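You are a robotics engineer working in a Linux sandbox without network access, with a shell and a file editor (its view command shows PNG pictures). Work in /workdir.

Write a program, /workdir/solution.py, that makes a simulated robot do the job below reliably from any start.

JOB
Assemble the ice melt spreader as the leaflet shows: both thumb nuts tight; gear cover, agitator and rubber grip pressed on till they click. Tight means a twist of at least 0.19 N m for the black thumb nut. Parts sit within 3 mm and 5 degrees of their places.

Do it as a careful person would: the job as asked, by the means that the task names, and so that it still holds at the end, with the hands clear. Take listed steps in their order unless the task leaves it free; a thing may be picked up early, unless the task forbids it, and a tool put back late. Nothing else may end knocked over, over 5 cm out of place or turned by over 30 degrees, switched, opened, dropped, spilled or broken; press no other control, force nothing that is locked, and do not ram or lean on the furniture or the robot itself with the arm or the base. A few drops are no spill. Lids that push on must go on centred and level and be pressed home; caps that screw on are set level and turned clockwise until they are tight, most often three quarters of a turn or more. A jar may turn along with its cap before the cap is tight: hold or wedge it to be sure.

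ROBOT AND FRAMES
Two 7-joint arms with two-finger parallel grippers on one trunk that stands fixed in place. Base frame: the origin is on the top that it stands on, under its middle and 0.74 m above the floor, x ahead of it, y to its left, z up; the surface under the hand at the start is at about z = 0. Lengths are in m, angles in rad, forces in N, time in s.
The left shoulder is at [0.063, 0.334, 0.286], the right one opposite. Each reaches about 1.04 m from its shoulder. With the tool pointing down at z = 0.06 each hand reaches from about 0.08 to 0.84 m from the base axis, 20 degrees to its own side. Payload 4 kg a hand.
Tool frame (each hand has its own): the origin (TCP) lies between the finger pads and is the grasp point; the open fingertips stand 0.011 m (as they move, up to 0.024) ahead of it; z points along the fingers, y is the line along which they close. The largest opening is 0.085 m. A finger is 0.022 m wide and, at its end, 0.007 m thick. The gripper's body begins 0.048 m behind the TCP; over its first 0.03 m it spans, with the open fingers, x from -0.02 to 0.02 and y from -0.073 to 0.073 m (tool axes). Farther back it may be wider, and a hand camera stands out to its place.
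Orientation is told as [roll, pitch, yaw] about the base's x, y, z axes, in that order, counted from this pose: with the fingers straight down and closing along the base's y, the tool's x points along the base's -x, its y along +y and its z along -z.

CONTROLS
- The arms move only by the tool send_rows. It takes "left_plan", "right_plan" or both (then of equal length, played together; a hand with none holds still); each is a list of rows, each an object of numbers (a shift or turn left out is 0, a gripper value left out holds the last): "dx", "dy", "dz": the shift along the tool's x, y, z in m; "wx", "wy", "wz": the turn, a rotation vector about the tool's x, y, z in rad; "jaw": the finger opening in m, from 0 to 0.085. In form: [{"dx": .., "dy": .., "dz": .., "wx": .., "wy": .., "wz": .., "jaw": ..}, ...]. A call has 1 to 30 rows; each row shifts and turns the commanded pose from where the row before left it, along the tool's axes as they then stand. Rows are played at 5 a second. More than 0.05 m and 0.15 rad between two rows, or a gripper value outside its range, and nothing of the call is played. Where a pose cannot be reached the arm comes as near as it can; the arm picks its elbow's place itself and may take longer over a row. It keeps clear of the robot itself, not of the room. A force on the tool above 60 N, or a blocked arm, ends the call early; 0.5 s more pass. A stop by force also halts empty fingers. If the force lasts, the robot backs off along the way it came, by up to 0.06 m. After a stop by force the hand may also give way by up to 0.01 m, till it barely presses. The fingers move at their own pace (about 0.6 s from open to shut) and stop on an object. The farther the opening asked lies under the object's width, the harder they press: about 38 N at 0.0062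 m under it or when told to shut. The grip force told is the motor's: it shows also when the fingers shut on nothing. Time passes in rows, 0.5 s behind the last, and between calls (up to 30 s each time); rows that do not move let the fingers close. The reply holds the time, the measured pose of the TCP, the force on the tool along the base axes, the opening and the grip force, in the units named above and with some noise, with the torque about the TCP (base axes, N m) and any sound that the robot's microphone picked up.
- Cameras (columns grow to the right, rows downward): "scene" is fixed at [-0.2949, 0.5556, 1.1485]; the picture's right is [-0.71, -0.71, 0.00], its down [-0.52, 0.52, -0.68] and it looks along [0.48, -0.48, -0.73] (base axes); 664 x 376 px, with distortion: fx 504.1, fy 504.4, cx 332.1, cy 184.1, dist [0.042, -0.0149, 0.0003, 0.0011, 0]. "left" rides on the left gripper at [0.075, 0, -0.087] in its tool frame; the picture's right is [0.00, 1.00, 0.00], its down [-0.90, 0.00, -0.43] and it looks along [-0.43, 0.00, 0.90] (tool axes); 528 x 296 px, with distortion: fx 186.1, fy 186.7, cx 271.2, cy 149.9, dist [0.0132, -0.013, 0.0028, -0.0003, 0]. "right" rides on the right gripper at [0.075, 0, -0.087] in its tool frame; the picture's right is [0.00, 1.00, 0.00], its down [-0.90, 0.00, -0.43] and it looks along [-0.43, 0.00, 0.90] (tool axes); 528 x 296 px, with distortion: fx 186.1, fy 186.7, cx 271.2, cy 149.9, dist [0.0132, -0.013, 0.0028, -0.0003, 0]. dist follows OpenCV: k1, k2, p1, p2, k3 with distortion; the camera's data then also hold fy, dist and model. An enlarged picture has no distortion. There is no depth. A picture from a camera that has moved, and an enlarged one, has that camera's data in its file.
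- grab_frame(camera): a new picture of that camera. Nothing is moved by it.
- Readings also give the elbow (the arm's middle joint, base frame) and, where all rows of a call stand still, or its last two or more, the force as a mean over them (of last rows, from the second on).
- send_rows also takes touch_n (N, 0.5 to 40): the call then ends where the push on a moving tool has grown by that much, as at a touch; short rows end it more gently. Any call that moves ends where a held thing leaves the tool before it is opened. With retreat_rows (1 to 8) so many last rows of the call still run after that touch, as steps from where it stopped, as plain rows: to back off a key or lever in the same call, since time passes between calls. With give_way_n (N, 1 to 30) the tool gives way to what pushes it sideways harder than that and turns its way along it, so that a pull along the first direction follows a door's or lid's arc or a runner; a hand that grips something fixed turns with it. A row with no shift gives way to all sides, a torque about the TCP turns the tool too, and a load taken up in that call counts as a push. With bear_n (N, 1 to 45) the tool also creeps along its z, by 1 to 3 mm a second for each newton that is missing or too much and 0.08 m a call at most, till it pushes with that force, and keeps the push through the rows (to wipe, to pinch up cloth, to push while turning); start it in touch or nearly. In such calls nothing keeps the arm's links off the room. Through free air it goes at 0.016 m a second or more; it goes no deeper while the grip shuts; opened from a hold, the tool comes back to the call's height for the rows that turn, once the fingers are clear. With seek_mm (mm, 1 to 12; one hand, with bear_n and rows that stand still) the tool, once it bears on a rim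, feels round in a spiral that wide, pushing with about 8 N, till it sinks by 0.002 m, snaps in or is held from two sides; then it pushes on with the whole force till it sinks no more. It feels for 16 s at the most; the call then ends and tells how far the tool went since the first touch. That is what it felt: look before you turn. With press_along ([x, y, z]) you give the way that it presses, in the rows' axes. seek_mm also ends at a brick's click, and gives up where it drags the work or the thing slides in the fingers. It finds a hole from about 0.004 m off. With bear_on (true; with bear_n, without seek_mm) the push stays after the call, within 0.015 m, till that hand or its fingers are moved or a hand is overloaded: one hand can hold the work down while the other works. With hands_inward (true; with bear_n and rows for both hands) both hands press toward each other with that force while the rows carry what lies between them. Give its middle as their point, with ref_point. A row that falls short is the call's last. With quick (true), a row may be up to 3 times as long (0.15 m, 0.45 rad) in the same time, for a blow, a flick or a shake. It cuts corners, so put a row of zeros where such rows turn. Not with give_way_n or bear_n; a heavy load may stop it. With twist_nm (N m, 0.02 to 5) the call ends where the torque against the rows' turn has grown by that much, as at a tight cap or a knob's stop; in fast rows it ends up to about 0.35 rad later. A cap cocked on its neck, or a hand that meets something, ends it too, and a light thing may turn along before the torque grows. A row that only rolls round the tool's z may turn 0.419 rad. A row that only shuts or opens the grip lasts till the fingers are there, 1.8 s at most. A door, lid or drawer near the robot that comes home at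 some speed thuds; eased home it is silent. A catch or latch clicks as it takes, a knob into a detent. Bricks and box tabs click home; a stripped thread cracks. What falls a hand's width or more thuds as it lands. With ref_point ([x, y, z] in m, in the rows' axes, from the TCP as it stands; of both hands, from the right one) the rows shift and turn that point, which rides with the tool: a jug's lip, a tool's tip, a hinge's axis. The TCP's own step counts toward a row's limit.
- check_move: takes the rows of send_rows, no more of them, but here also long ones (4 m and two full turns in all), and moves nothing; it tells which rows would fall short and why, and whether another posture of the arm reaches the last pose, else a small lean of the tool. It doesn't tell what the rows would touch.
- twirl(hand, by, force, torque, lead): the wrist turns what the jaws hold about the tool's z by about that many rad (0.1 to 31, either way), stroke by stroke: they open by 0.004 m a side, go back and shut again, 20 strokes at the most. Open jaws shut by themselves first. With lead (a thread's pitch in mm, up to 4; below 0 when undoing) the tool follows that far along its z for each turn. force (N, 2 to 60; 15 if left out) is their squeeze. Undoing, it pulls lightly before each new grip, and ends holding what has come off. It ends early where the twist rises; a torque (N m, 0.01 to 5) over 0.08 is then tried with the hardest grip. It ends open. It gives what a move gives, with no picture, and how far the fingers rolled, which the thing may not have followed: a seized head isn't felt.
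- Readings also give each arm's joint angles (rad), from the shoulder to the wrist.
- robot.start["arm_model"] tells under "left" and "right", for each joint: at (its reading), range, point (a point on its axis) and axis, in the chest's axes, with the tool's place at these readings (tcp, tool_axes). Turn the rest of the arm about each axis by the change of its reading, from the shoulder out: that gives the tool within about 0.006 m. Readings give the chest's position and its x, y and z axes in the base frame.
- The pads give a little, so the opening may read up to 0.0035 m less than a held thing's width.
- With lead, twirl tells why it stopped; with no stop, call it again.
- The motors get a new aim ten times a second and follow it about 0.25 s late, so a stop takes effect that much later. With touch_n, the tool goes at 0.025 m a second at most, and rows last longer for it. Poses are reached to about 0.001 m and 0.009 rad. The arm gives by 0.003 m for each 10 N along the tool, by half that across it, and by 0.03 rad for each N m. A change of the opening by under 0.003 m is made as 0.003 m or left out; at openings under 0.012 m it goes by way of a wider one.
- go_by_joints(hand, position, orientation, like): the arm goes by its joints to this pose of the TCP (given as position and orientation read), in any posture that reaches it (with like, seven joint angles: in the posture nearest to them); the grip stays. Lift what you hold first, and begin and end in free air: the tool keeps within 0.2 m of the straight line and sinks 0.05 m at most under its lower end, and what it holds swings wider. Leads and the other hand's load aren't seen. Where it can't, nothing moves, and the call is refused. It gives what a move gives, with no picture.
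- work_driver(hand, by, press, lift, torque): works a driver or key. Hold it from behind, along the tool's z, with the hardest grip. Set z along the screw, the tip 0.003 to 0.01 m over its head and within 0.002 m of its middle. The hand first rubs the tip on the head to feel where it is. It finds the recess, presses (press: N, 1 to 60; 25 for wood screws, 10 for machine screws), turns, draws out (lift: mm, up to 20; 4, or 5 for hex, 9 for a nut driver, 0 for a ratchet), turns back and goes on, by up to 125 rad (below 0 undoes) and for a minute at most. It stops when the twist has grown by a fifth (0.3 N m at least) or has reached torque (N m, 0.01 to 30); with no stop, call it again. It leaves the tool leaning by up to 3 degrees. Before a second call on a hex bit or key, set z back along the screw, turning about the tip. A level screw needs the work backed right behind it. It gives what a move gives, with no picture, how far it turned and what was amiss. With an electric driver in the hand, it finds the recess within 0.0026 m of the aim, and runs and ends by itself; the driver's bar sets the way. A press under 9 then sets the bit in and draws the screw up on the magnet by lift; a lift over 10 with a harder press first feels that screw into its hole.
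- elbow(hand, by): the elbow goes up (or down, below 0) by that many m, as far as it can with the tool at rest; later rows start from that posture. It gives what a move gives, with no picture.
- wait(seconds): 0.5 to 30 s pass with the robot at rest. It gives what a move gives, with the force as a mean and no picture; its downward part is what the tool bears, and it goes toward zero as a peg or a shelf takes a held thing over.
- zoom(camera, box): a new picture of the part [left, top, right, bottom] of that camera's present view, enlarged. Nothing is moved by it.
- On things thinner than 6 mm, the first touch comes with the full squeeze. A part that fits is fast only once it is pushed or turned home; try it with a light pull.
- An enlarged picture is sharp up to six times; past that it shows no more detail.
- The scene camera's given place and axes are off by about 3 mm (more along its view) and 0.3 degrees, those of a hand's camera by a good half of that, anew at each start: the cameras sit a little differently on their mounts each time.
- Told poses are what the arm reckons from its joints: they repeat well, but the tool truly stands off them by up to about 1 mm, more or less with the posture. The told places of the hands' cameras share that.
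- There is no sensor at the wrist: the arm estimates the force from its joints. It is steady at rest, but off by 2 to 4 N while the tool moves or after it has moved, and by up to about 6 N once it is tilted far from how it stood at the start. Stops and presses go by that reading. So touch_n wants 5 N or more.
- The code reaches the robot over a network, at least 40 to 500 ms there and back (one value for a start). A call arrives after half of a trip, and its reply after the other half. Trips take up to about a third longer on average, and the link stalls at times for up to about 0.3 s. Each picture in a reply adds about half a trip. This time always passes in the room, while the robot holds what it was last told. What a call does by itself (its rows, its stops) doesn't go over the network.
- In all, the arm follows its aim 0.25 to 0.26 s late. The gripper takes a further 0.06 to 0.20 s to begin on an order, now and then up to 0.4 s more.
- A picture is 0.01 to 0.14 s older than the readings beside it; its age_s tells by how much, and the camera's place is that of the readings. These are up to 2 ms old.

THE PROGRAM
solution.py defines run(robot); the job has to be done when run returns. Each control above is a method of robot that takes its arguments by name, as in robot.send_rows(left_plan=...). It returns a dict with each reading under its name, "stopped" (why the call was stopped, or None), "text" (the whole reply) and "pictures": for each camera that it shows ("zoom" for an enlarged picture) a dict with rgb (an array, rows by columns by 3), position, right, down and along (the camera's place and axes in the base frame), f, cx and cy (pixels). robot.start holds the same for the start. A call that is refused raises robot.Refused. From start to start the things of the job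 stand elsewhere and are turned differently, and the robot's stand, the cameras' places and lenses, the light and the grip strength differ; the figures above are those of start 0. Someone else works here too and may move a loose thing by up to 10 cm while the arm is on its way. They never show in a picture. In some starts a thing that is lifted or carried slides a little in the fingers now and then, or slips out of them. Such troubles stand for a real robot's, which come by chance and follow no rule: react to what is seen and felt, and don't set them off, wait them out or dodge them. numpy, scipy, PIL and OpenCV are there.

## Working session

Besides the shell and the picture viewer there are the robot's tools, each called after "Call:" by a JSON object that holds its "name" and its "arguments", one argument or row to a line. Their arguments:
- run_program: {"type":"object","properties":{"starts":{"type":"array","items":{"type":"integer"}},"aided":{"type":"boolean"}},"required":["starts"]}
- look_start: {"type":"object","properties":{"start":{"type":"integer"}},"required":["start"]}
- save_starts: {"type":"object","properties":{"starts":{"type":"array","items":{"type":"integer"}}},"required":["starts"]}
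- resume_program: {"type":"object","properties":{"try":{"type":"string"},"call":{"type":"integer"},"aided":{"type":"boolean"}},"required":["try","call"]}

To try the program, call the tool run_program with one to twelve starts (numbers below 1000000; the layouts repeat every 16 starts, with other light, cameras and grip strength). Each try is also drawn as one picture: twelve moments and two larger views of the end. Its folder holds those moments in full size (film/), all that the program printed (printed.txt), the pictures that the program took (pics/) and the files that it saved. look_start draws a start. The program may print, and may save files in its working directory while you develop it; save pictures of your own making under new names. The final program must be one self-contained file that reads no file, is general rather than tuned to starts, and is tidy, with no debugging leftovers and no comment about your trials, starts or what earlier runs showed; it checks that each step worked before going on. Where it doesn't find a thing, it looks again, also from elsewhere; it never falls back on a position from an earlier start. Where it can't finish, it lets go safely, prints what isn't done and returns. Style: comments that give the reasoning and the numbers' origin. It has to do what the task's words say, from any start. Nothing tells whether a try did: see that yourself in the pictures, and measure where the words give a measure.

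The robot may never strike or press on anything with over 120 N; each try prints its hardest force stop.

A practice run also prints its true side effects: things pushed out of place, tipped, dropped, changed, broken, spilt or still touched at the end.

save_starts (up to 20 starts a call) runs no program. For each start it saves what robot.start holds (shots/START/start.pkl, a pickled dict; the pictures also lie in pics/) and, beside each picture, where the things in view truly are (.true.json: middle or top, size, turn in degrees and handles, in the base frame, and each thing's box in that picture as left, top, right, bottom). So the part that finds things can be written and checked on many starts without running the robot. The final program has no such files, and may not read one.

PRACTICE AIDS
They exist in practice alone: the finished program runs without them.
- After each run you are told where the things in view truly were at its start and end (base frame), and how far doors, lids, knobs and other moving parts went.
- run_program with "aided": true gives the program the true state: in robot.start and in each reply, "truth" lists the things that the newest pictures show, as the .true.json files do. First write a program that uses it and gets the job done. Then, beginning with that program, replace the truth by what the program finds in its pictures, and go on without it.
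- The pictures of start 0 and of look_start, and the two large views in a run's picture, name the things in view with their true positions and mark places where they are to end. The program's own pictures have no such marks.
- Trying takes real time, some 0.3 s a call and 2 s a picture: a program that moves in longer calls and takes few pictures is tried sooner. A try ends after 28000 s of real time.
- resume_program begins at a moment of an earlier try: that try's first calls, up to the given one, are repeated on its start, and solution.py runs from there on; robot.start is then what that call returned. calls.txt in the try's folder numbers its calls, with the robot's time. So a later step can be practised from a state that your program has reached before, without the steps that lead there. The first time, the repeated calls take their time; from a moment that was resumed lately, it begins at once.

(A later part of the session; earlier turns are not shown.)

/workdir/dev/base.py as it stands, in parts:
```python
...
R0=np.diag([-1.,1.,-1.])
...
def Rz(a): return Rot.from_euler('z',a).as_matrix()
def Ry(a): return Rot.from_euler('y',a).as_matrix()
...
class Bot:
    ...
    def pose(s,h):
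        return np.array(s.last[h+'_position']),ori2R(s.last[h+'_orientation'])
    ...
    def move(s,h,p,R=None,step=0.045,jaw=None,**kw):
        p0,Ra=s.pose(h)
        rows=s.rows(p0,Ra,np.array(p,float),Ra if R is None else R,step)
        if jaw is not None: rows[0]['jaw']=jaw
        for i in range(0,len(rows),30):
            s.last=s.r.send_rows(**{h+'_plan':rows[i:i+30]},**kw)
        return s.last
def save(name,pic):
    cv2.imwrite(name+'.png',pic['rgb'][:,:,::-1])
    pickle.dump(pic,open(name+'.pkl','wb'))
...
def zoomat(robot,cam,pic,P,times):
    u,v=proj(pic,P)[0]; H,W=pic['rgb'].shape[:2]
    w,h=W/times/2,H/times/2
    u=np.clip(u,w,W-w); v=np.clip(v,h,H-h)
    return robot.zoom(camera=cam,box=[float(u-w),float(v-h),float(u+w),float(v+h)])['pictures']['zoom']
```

View /tmp/a.png

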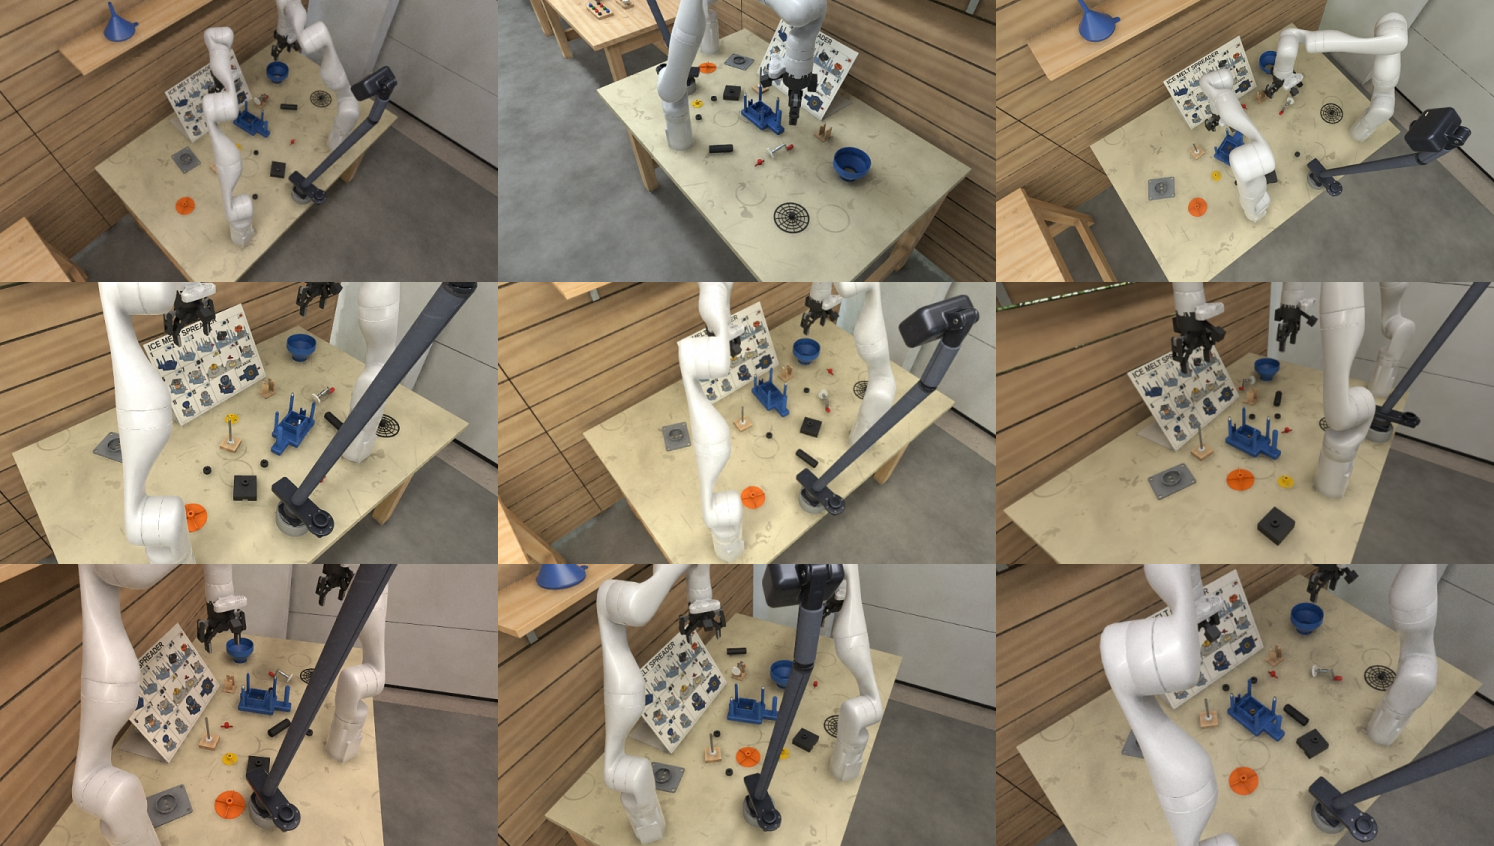

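```bash
cd /workdir; cat >> dev/base.py <<'EOF'
CAM=np.array([0.075,0,-0.087])
TILT=np.arctan2(0.4314,0.9022)
def view_pose(P,dist,az,tilt):
    """tool pose whose camera looks at P from dist; az = heading of the look, tilt from straight down"""
    R=Rz(az)@Ry(-(tilt-TILT))@R0
    al=R@np.array([-np.sin(TILT),0,np.cos(TILT)])
    return np.array(P)-al*dist-R@CAM,R
def shot(b,h,name,P,dist,az,tilt,times):
    p,R=view_pose(P,dist,az,tilt)
    p0,_=b.pose(h)
    if np.linalg.norm((p-p0)[:2])>0.05 :
        zz=max(0.2,p[2],p0[2])
        if p0[2]<zz-0.01: b.move(h,[p0[0],p0[1],zz])
        b.move(h,[p[0],p[1],zz],R)
    r=b.move(h,p,R)
    if r['stopped']: print(name,r['stopped'])
    pic=b.r.grab_frame(camera=h)['pictures'][h]
    z=zoomat(b.r,h,pic,P,times); save(name,z); return z
def things(rep):
    return {t['name']:t for t in (rep['truth']['things'] if isinstance(rep['truth'],dict) else rep['truth'])}
EOF
cat dev/base.py > solution.py; cat >> solution.py <<'EOF'
def run(robot):
    b=Bot(robot)
    T=things(robot.start); print(T['spreader body'])
    c=np.array(T['spreader body']['centre']); a=np.radians(T['spreader body']['yaw']); ex=np.array([np.cos(a),np.sin(a),0])
    G=c+ex*0.025; G[2]=0.045
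    shot(b,'left','body_top',[c[0],c[1],0.06],0.25,0,0,1.5)
    shot(b,'left','body_gb',G,0.22,0,0,3)
    shot(b,'left','body_gb2',G,0.24,0,0.6,2.4)
    shot(b,'left','body_gb3',G,0.24,-1.57,0.6,2.4)
    shot(b,'left','body_gb4',G,0.24,1.57,0.6,2.4)
    shot(b,'left','body_side',[c[0],c[1],0.06],0.26,0,1.0,1.5)
    for n,k,d in [('gear spindle',4,0.25),('spinner disc',3,0.2),('hopper deck',2.2,0.2),('flow disc',5,0.2),('gear cover',3,0.2),('agitator',6,0.2),('rubber grip',3,0.2)]:
        P=np.array(T[n]['centre']); nm=n.replace(' ','_')
        if n=='gear spindle':
            shot(b,'left',nm+'_0',P,d,0,0.8,2.2); P[2]=0.018
            shot(b,'left',nm+'_1',P,d,0,0.2,6)
        else:
            shot(b,'left',nm+'_0',P,d,0,0,k)
            shot(b,'left',nm+'_1',P,d,-0.5,0.9,k)
    b.move('left',[0.35,0.25,0.3],R0)
    for n,k,d in [('gear crank',2.8,0.2),('hopper',1.8,0.22),('lump sieve',2.2,0.2),('crank rest',3,0.2)]:
        P=np.array(T[n]['centre']); nm=n.replace(' ','_')
        shot(b,'right',nm+'_0',P,d,0,0,k)
        shot(b,'right',nm+'_1',P,d,-0.7,0.9,k)
    P=[0.502,-0.167,0.008]
    shot(b,'right','nut_0',P,0.2,0,0,6)
    shot(b,'right','nut_1',P,0.2,0.6,0.7,6)
EOF
```

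```text
(no output)
```

Call:
{"name": "run_program", "arguments": {
  "starts": [16],
  "aided": true
}}

```text
start 16: the program ran to its end; ended at 158 s after 141 calls; force stops 0; side effects: none; picture: runs/005_start16/film.png
truly, at the start (base frame, m): spreader body middle [0.309, -0.196, 0.061], turned -92.0 degrees; gear spindle middle [0.467, -0.07, 0.064], turned -58.0 degrees; gear crank middle [0.263, -0.377, 0.025], turned 137.0 degrees; spinner disc middle [0.167, 0.142, 0.011], turned 95.0 degrees; hopper deck middle [0.501, 0.118, 0.009], turned 27.0 degrees; flow disc middle [0.347, -0.012, 0.01], turned 160.0 degrees; hopper middle [0.523, -0.592, 0.04], turned 112.0 degrees; lump sieve middle [0.305, -0.511, 0.012], turned -122.0 degrees; gear cover middle [0.242, 0.029, 0.018], turned 12.0 degrees; black thumb nut middle [0.502, -0.167, 0.008], turned 109.0 degrees; black thumb nut middle [0.139, -0.34, 0.008], turned -110.0 degrees; agitator middle [0.432, -0.142, 0.009], turned -160.0 degrees; rubber grip middle [0.216, -0.149, 0.015], turned -89.0 degrees; spindle holder middle [0.467, -0.07, 0.008], turned -58.0 degrees; crank rest middle [0.46, -0.397, 0.027], turned -90.0 degrees; spreader leaflet middle [0.633, -0.212, 0.133], turned -90.0 degrees
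truly, at the end (base frame, m): spreader body middle [0.309, -0.197, 0.061], turned -92.0 degrees; gear spindle middle [0.467, -0.07, 0.064], turned -58.0 degrees; gear crank middle [0.263, -0.377, 0.025], turned 137.0 degrees; spinner disc middle [0.167, 0.142, 0.011], turned 95.0 degrees; hopper deck middle [0.501, 0.118, 0.009], turned 27.0 degrees; flow disc middle [0.347, -0.012, 0.01], turned 160.0 degrees; hopper middle [0.523, -0.592, 0.04], turned 112.0 degrees; lump sieve middle [0.305, -0.511, 0.012], turned -122.0 degrees; gear cover middle [0.242, 0.029, 0.018], turned 12.0 degrees; black thumb nut middle [0.502, -0.167, 0.008], turned 109.0 degrees; black thumb nut middle [0.139, -0.34, 0.008], turned -110.0 degrees; agitator middle [0.432, -0.142, 0.009], turned -160.0 degrees; rubber grip middle [0.216, -0.149, 0.015], turned -89.0 degrees; spindle holder middle [0.467, -0.07, 0.008], turned -58.0 degrees; spreader leaflet middle [0.633, -0.212, 0.133], turned -90.0 degrees; crank rest middle [0.46, -0.397, 0.027], turned -90.0 degrees
{'name': 'spreader body', 'centre': [0.309, -0.196, 0.061], 'size': [0.196, 0.1, 0.122], 'yaw': -92.0, 'tilt': 0, 'foot_top_z': [0.0, 0.122]}
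```

```bash
cd /workdir; cat > dev/mont.py <<'EOF'
import sys,cv2,numpy as np,glob,os
# usage: mont.py cols scale files...
cols=int(sys.argv[1]); sc=float(sys.argv[2]); fs=sys.argv[3:]
ims=[]
for f in fs:
    a=cv2.imread(f)
    if a is None: print('missing',f); continue
    if a.shape[:2]!=(296,528): a=cv2.resize(a,(528,296),interpolation=cv2.INTER_AREA)
    g=float(os.environ.get('G',1))
    if g!=1: a=(255*(a/255.)**g).astype(np.uint8)
    if 'C' in os.environ:
        c=int(os.environ['C']); a=a[:,264-c//2:264+c//2].copy()
    a=cv2.resize(a,None,fx=sc,fy=sc,interpolation=cv2.INTER_AREA if sc<1 else cv2.INTER_CUBIC)
    cv2.putText(a,os.path.basename(f)[:-4],(3,12),0,0.42,(0,255,255),1)
    ims.append(a)
while len(ims)%cols: ims.append(ims[0]*0)
cv2.imwrite(os.environ.get('O','/tmp/a.png'),np.vstack([np.hstack(ims[i:i+cols]) for i in range(0,len(ims),cols)]))
EOF
cd runs/005_start16; G=0.75 python3 ../../dev/mont.py 3 1 body_*.png; O=/tmp/b.png G=0.75 C=380 python3 ../../dev/mont.py 4 1 gear_sp*.png spinner*.png hopper_d*.png flow*.png gear_cov*.png agit*.png;  O=/tmp/c.png G=0.75 C=380 python3 ../../dev/mont.py 4 1 rubber*.png gear_cr*.png hopper_?.png lump*.png crank*.png nut*.png
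```

```text
(no output)
```

View /tmp/a.png

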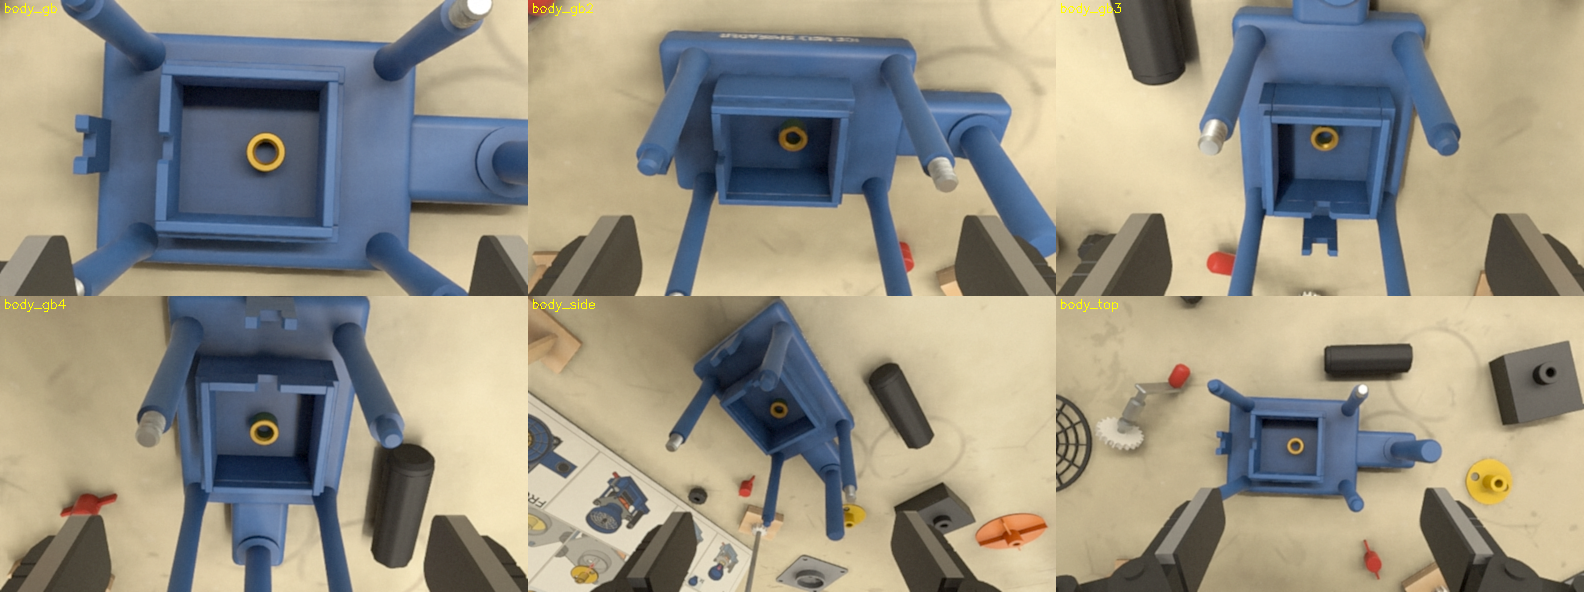

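View /tmp/b.png

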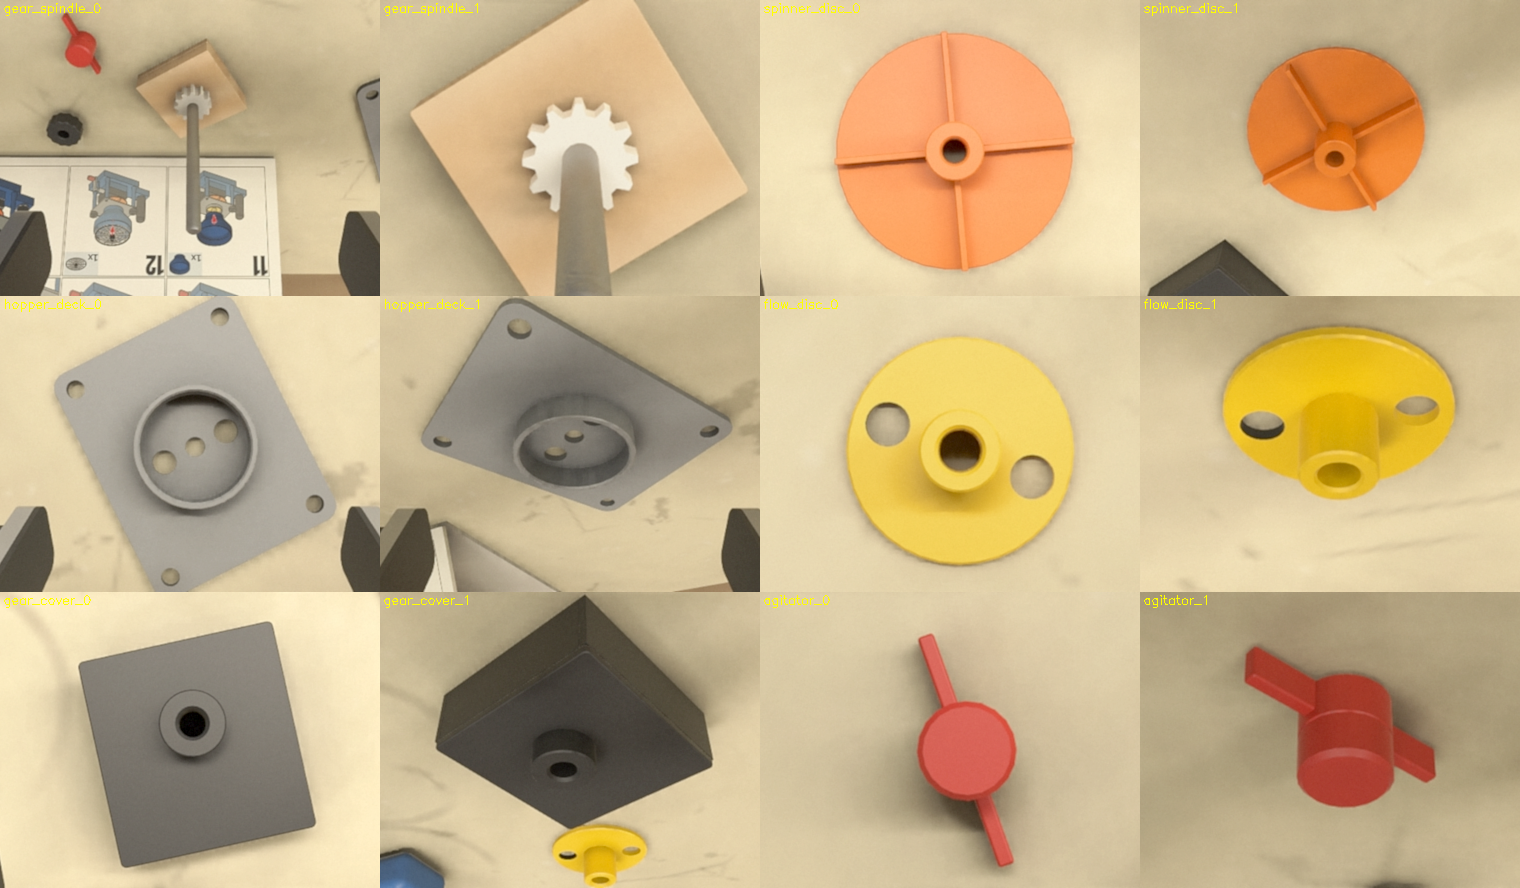

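View /tmp/c.png

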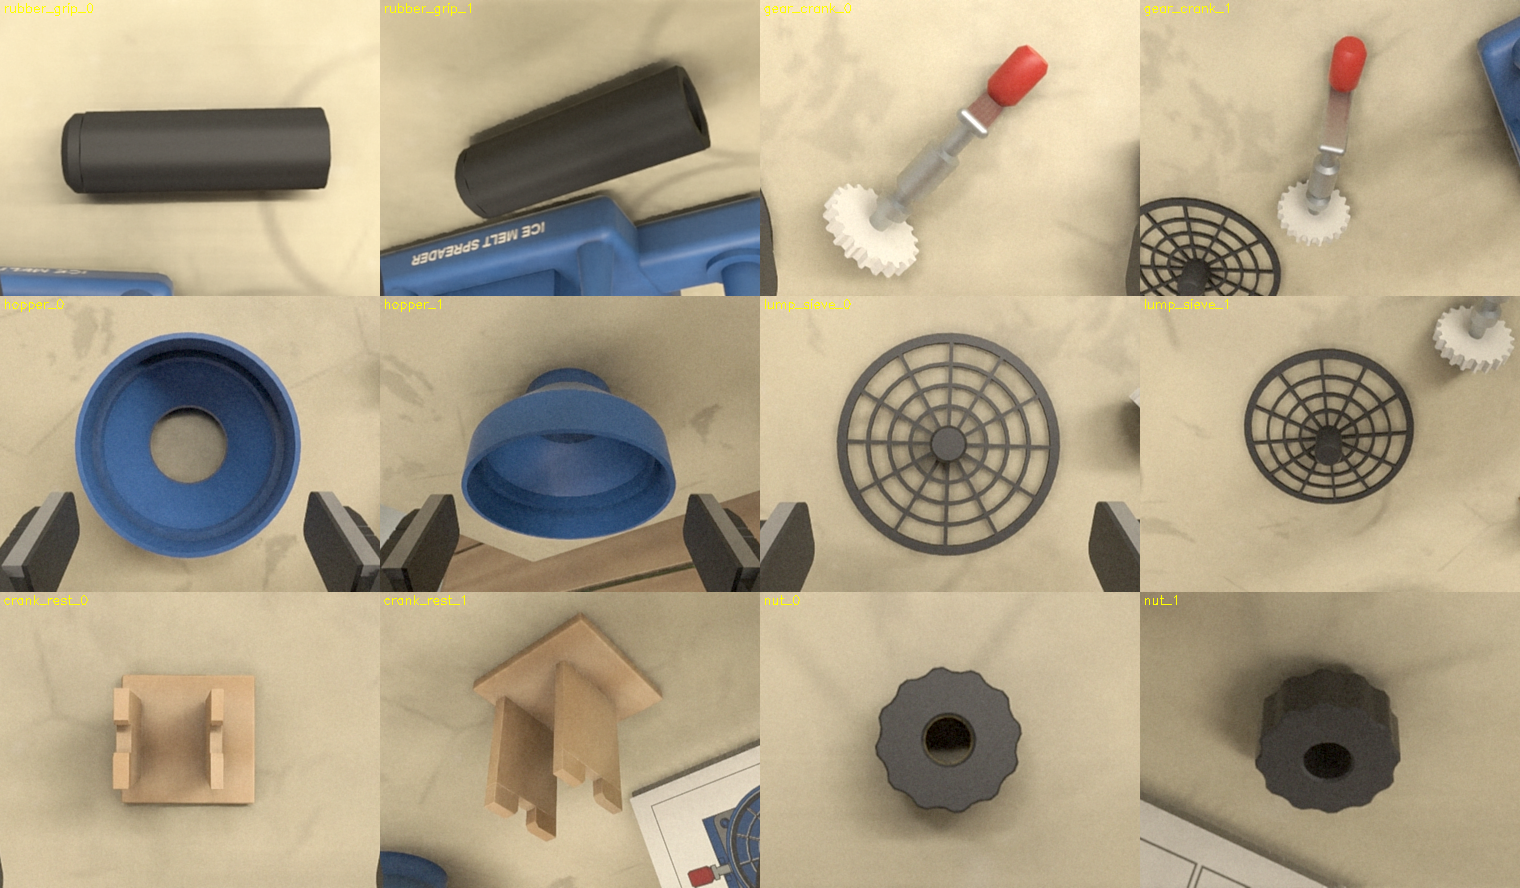

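```bash
cd /workdir; cat dev/base.py > solution.py; cat >> solution.py <<'EOF'
def run(robot):
    b=Bot(robot)
    T=things(robot.start)
    pickle.dump(robot.start['truth'],open('truth.pkl','wb'))
    c=np.array(T['spreader body']['centre']); c[2]=0.06
    b.move('right',[0.3,-0.65,0.35],R0)
    k=0
    for az,tilt in [(0,0),(0,0.45),(0.8,0.5),(0,0.8),(-0.8,0.5),(-0.8,0.9),(-1.57,0.1),(-1.57,0.5),(-1.57,0.9),(-2.3,0.5),(-3.0,0.4)]:
        shot(b,'left','body_%02d'%k,c,0.30,az,tilt,1.7)
        pic=robot.grab_frame(camera='left')['pictures']['left']
        a=np.radians(T['spreader body']['yaw']); ex=np.array([np.cos(a),np.sin(a),0])
        save('gb_%02d'%k,zoomat(robot,'left',pic,c+ex*0.045-[0,0,0.02],4)); k+=1
    b.move('left',[0.35,0.0,0.3],Rz(-1.5)@R0)
    for n,k,d in [('gear spindle',2.2,0.26),('spinner disc',3.3,0.2),('hopper deck',2.2,0.2),('flow disc',5,0.2),('gear cover',3,0.2),('agitator',6,0.2),('rubber grip',3,0.2)]:
        P=np.array(T[n]['centre']); nm=n.replace(' ','_')
        for i,(az,tilt) in enumerate([(-1.6,0.45),(-0.6,1.05),(0.6,0.45)]):
            if n in('agitator','rubber grip'): d=0.26; k=6 if n=='agitator' else 4
            shot(b,'left',nm+'_%d'%(i+2),P,d,az,tilt,k)
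    b.move('left',[0.35,0.25,0.3],R0)
    for n,k,d in [('gear crank',3.6,0.24),('hopper',1.8,0.24),('lump sieve',2.2,0.2)]:
        P=np.array(T[n]['centre']); nm=n.replace(' ','_')
        for i,(az,tilt) in enumerate([(-1.6,0.45),(0.0,1.05),(0.8,0.9),(1.6,0.45)]):
            shot(b,'right',nm+'_%d'%(i+2),P,d,az,tilt,k)
EOF
```

```text
(no output)
```

Call:
{"name": "run_program", "arguments": {
  "starts": [16],
  "aided": true
}}

```text
start 16: the program ran to its end; ended at 197 s after 220 calls; force stops 0; side effects: none; picture: runs/006_start16/film.png
truly, at the start (base frame, m): spreader body middle [0.309, -0.196, 0.061], turned -92.0 degrees; gear spindle middle [0.467, -0.07, 0.064], turned -58.0 degrees; gear crank middle [0.263, -0.377, 0.025], turned 137.0 degrees; spinner disc middle [0.167, 0.142, 0.011], turned 95.0 degrees; hopper deck middle [0.501, 0.118, 0.009], turned 27.0 degrees; flow disc middle [0.347, -0.012, 0.01], turned 160.0 degrees; hopper middle [0.523, -0.592, 0.04], turned 112.0 degrees; lump sieve middle [0.305, -0.511, 0.012], turned -122.0 degrees; gear cover middle [0.242, 0.029, 0.018], turned 12.0 degrees; black thumb nut middle [0.502, -0.167, 0.008], turned 109.0 degrees; black thumb nut middle [0.139, -0.34, 0.008], turned -110.0 degrees; agitator middle [0.432, -0.142, 0.009], turned -160.0 degrees; rubber grip middle [0.216, -0.149, 0.015], turned -89.0 degrees; spindle holder middle [0.467, -0.07, 0.008], turned -58.0 degrees; crank rest middle [0.46, -0.397, 0.027], turned -90.0 degrees; spreader leaflet middle [0.633, -0.212, 0.133], turned -90.0 degrees
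truly, at the end (base frame, m): spreader body middle [0.309, -0.196, 0.061], turned -92.0 degrees; gear spindle middle [0.467, -0.07, 0.064], turned -58.0 degrees; gear crank middle [0.263, -0.377, 0.025], turned 137.0 degrees; spinner disc middle [0.167, 0.142, 0.011], turned 95.0 degrees; hopper deck middle [0.501, 0.118, 0.009], turned 27.0 degrees; flow disc middle [0.347, -0.012, 0.01], turned 160.0 degrees; hopper middle [0.523, -0.592, 0.04], turned 112.0 degrees; lump sieve middle [0.305, -0.511, 0.012], turned -122.0 degrees; gear cover middle [0.242, 0.029, 0.018], turned 12.0 degrees; black thumb nut middle [0.502, -0.167, 0.008], turned 109.0 degrees; black thumb nut middle [0.139, -0.34, 0.008], turned -110.0 degrees; agitator middle [0.432, -0.142, 0.009], turned -160.0 degrees; rubber grip middle [0.216, -0.149, 0.015], turned -89.0 degrees; crank rest middle [0.46, -0.397, 0.027], turned -90.0 degrees; spindle holder middle [0.467, -0.07, 0.008], turned -58.0 degrees
```

```bash
cd /workdir/runs/006_start16; G=0.7 python3 ../../dev/mont.py 3 1 gb_03.png gb_05.png gb_08.png body_03.png body_05.png body_08.png; O=/tmp/b.png G=0.75 C=380 python3 ../../dev/mont.py 4 1 gear_crank_?.png gear_spindle_3.png gear_cover_3.png hopper_3.png rubber_grip_2.png
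```

```text
(no output)
```

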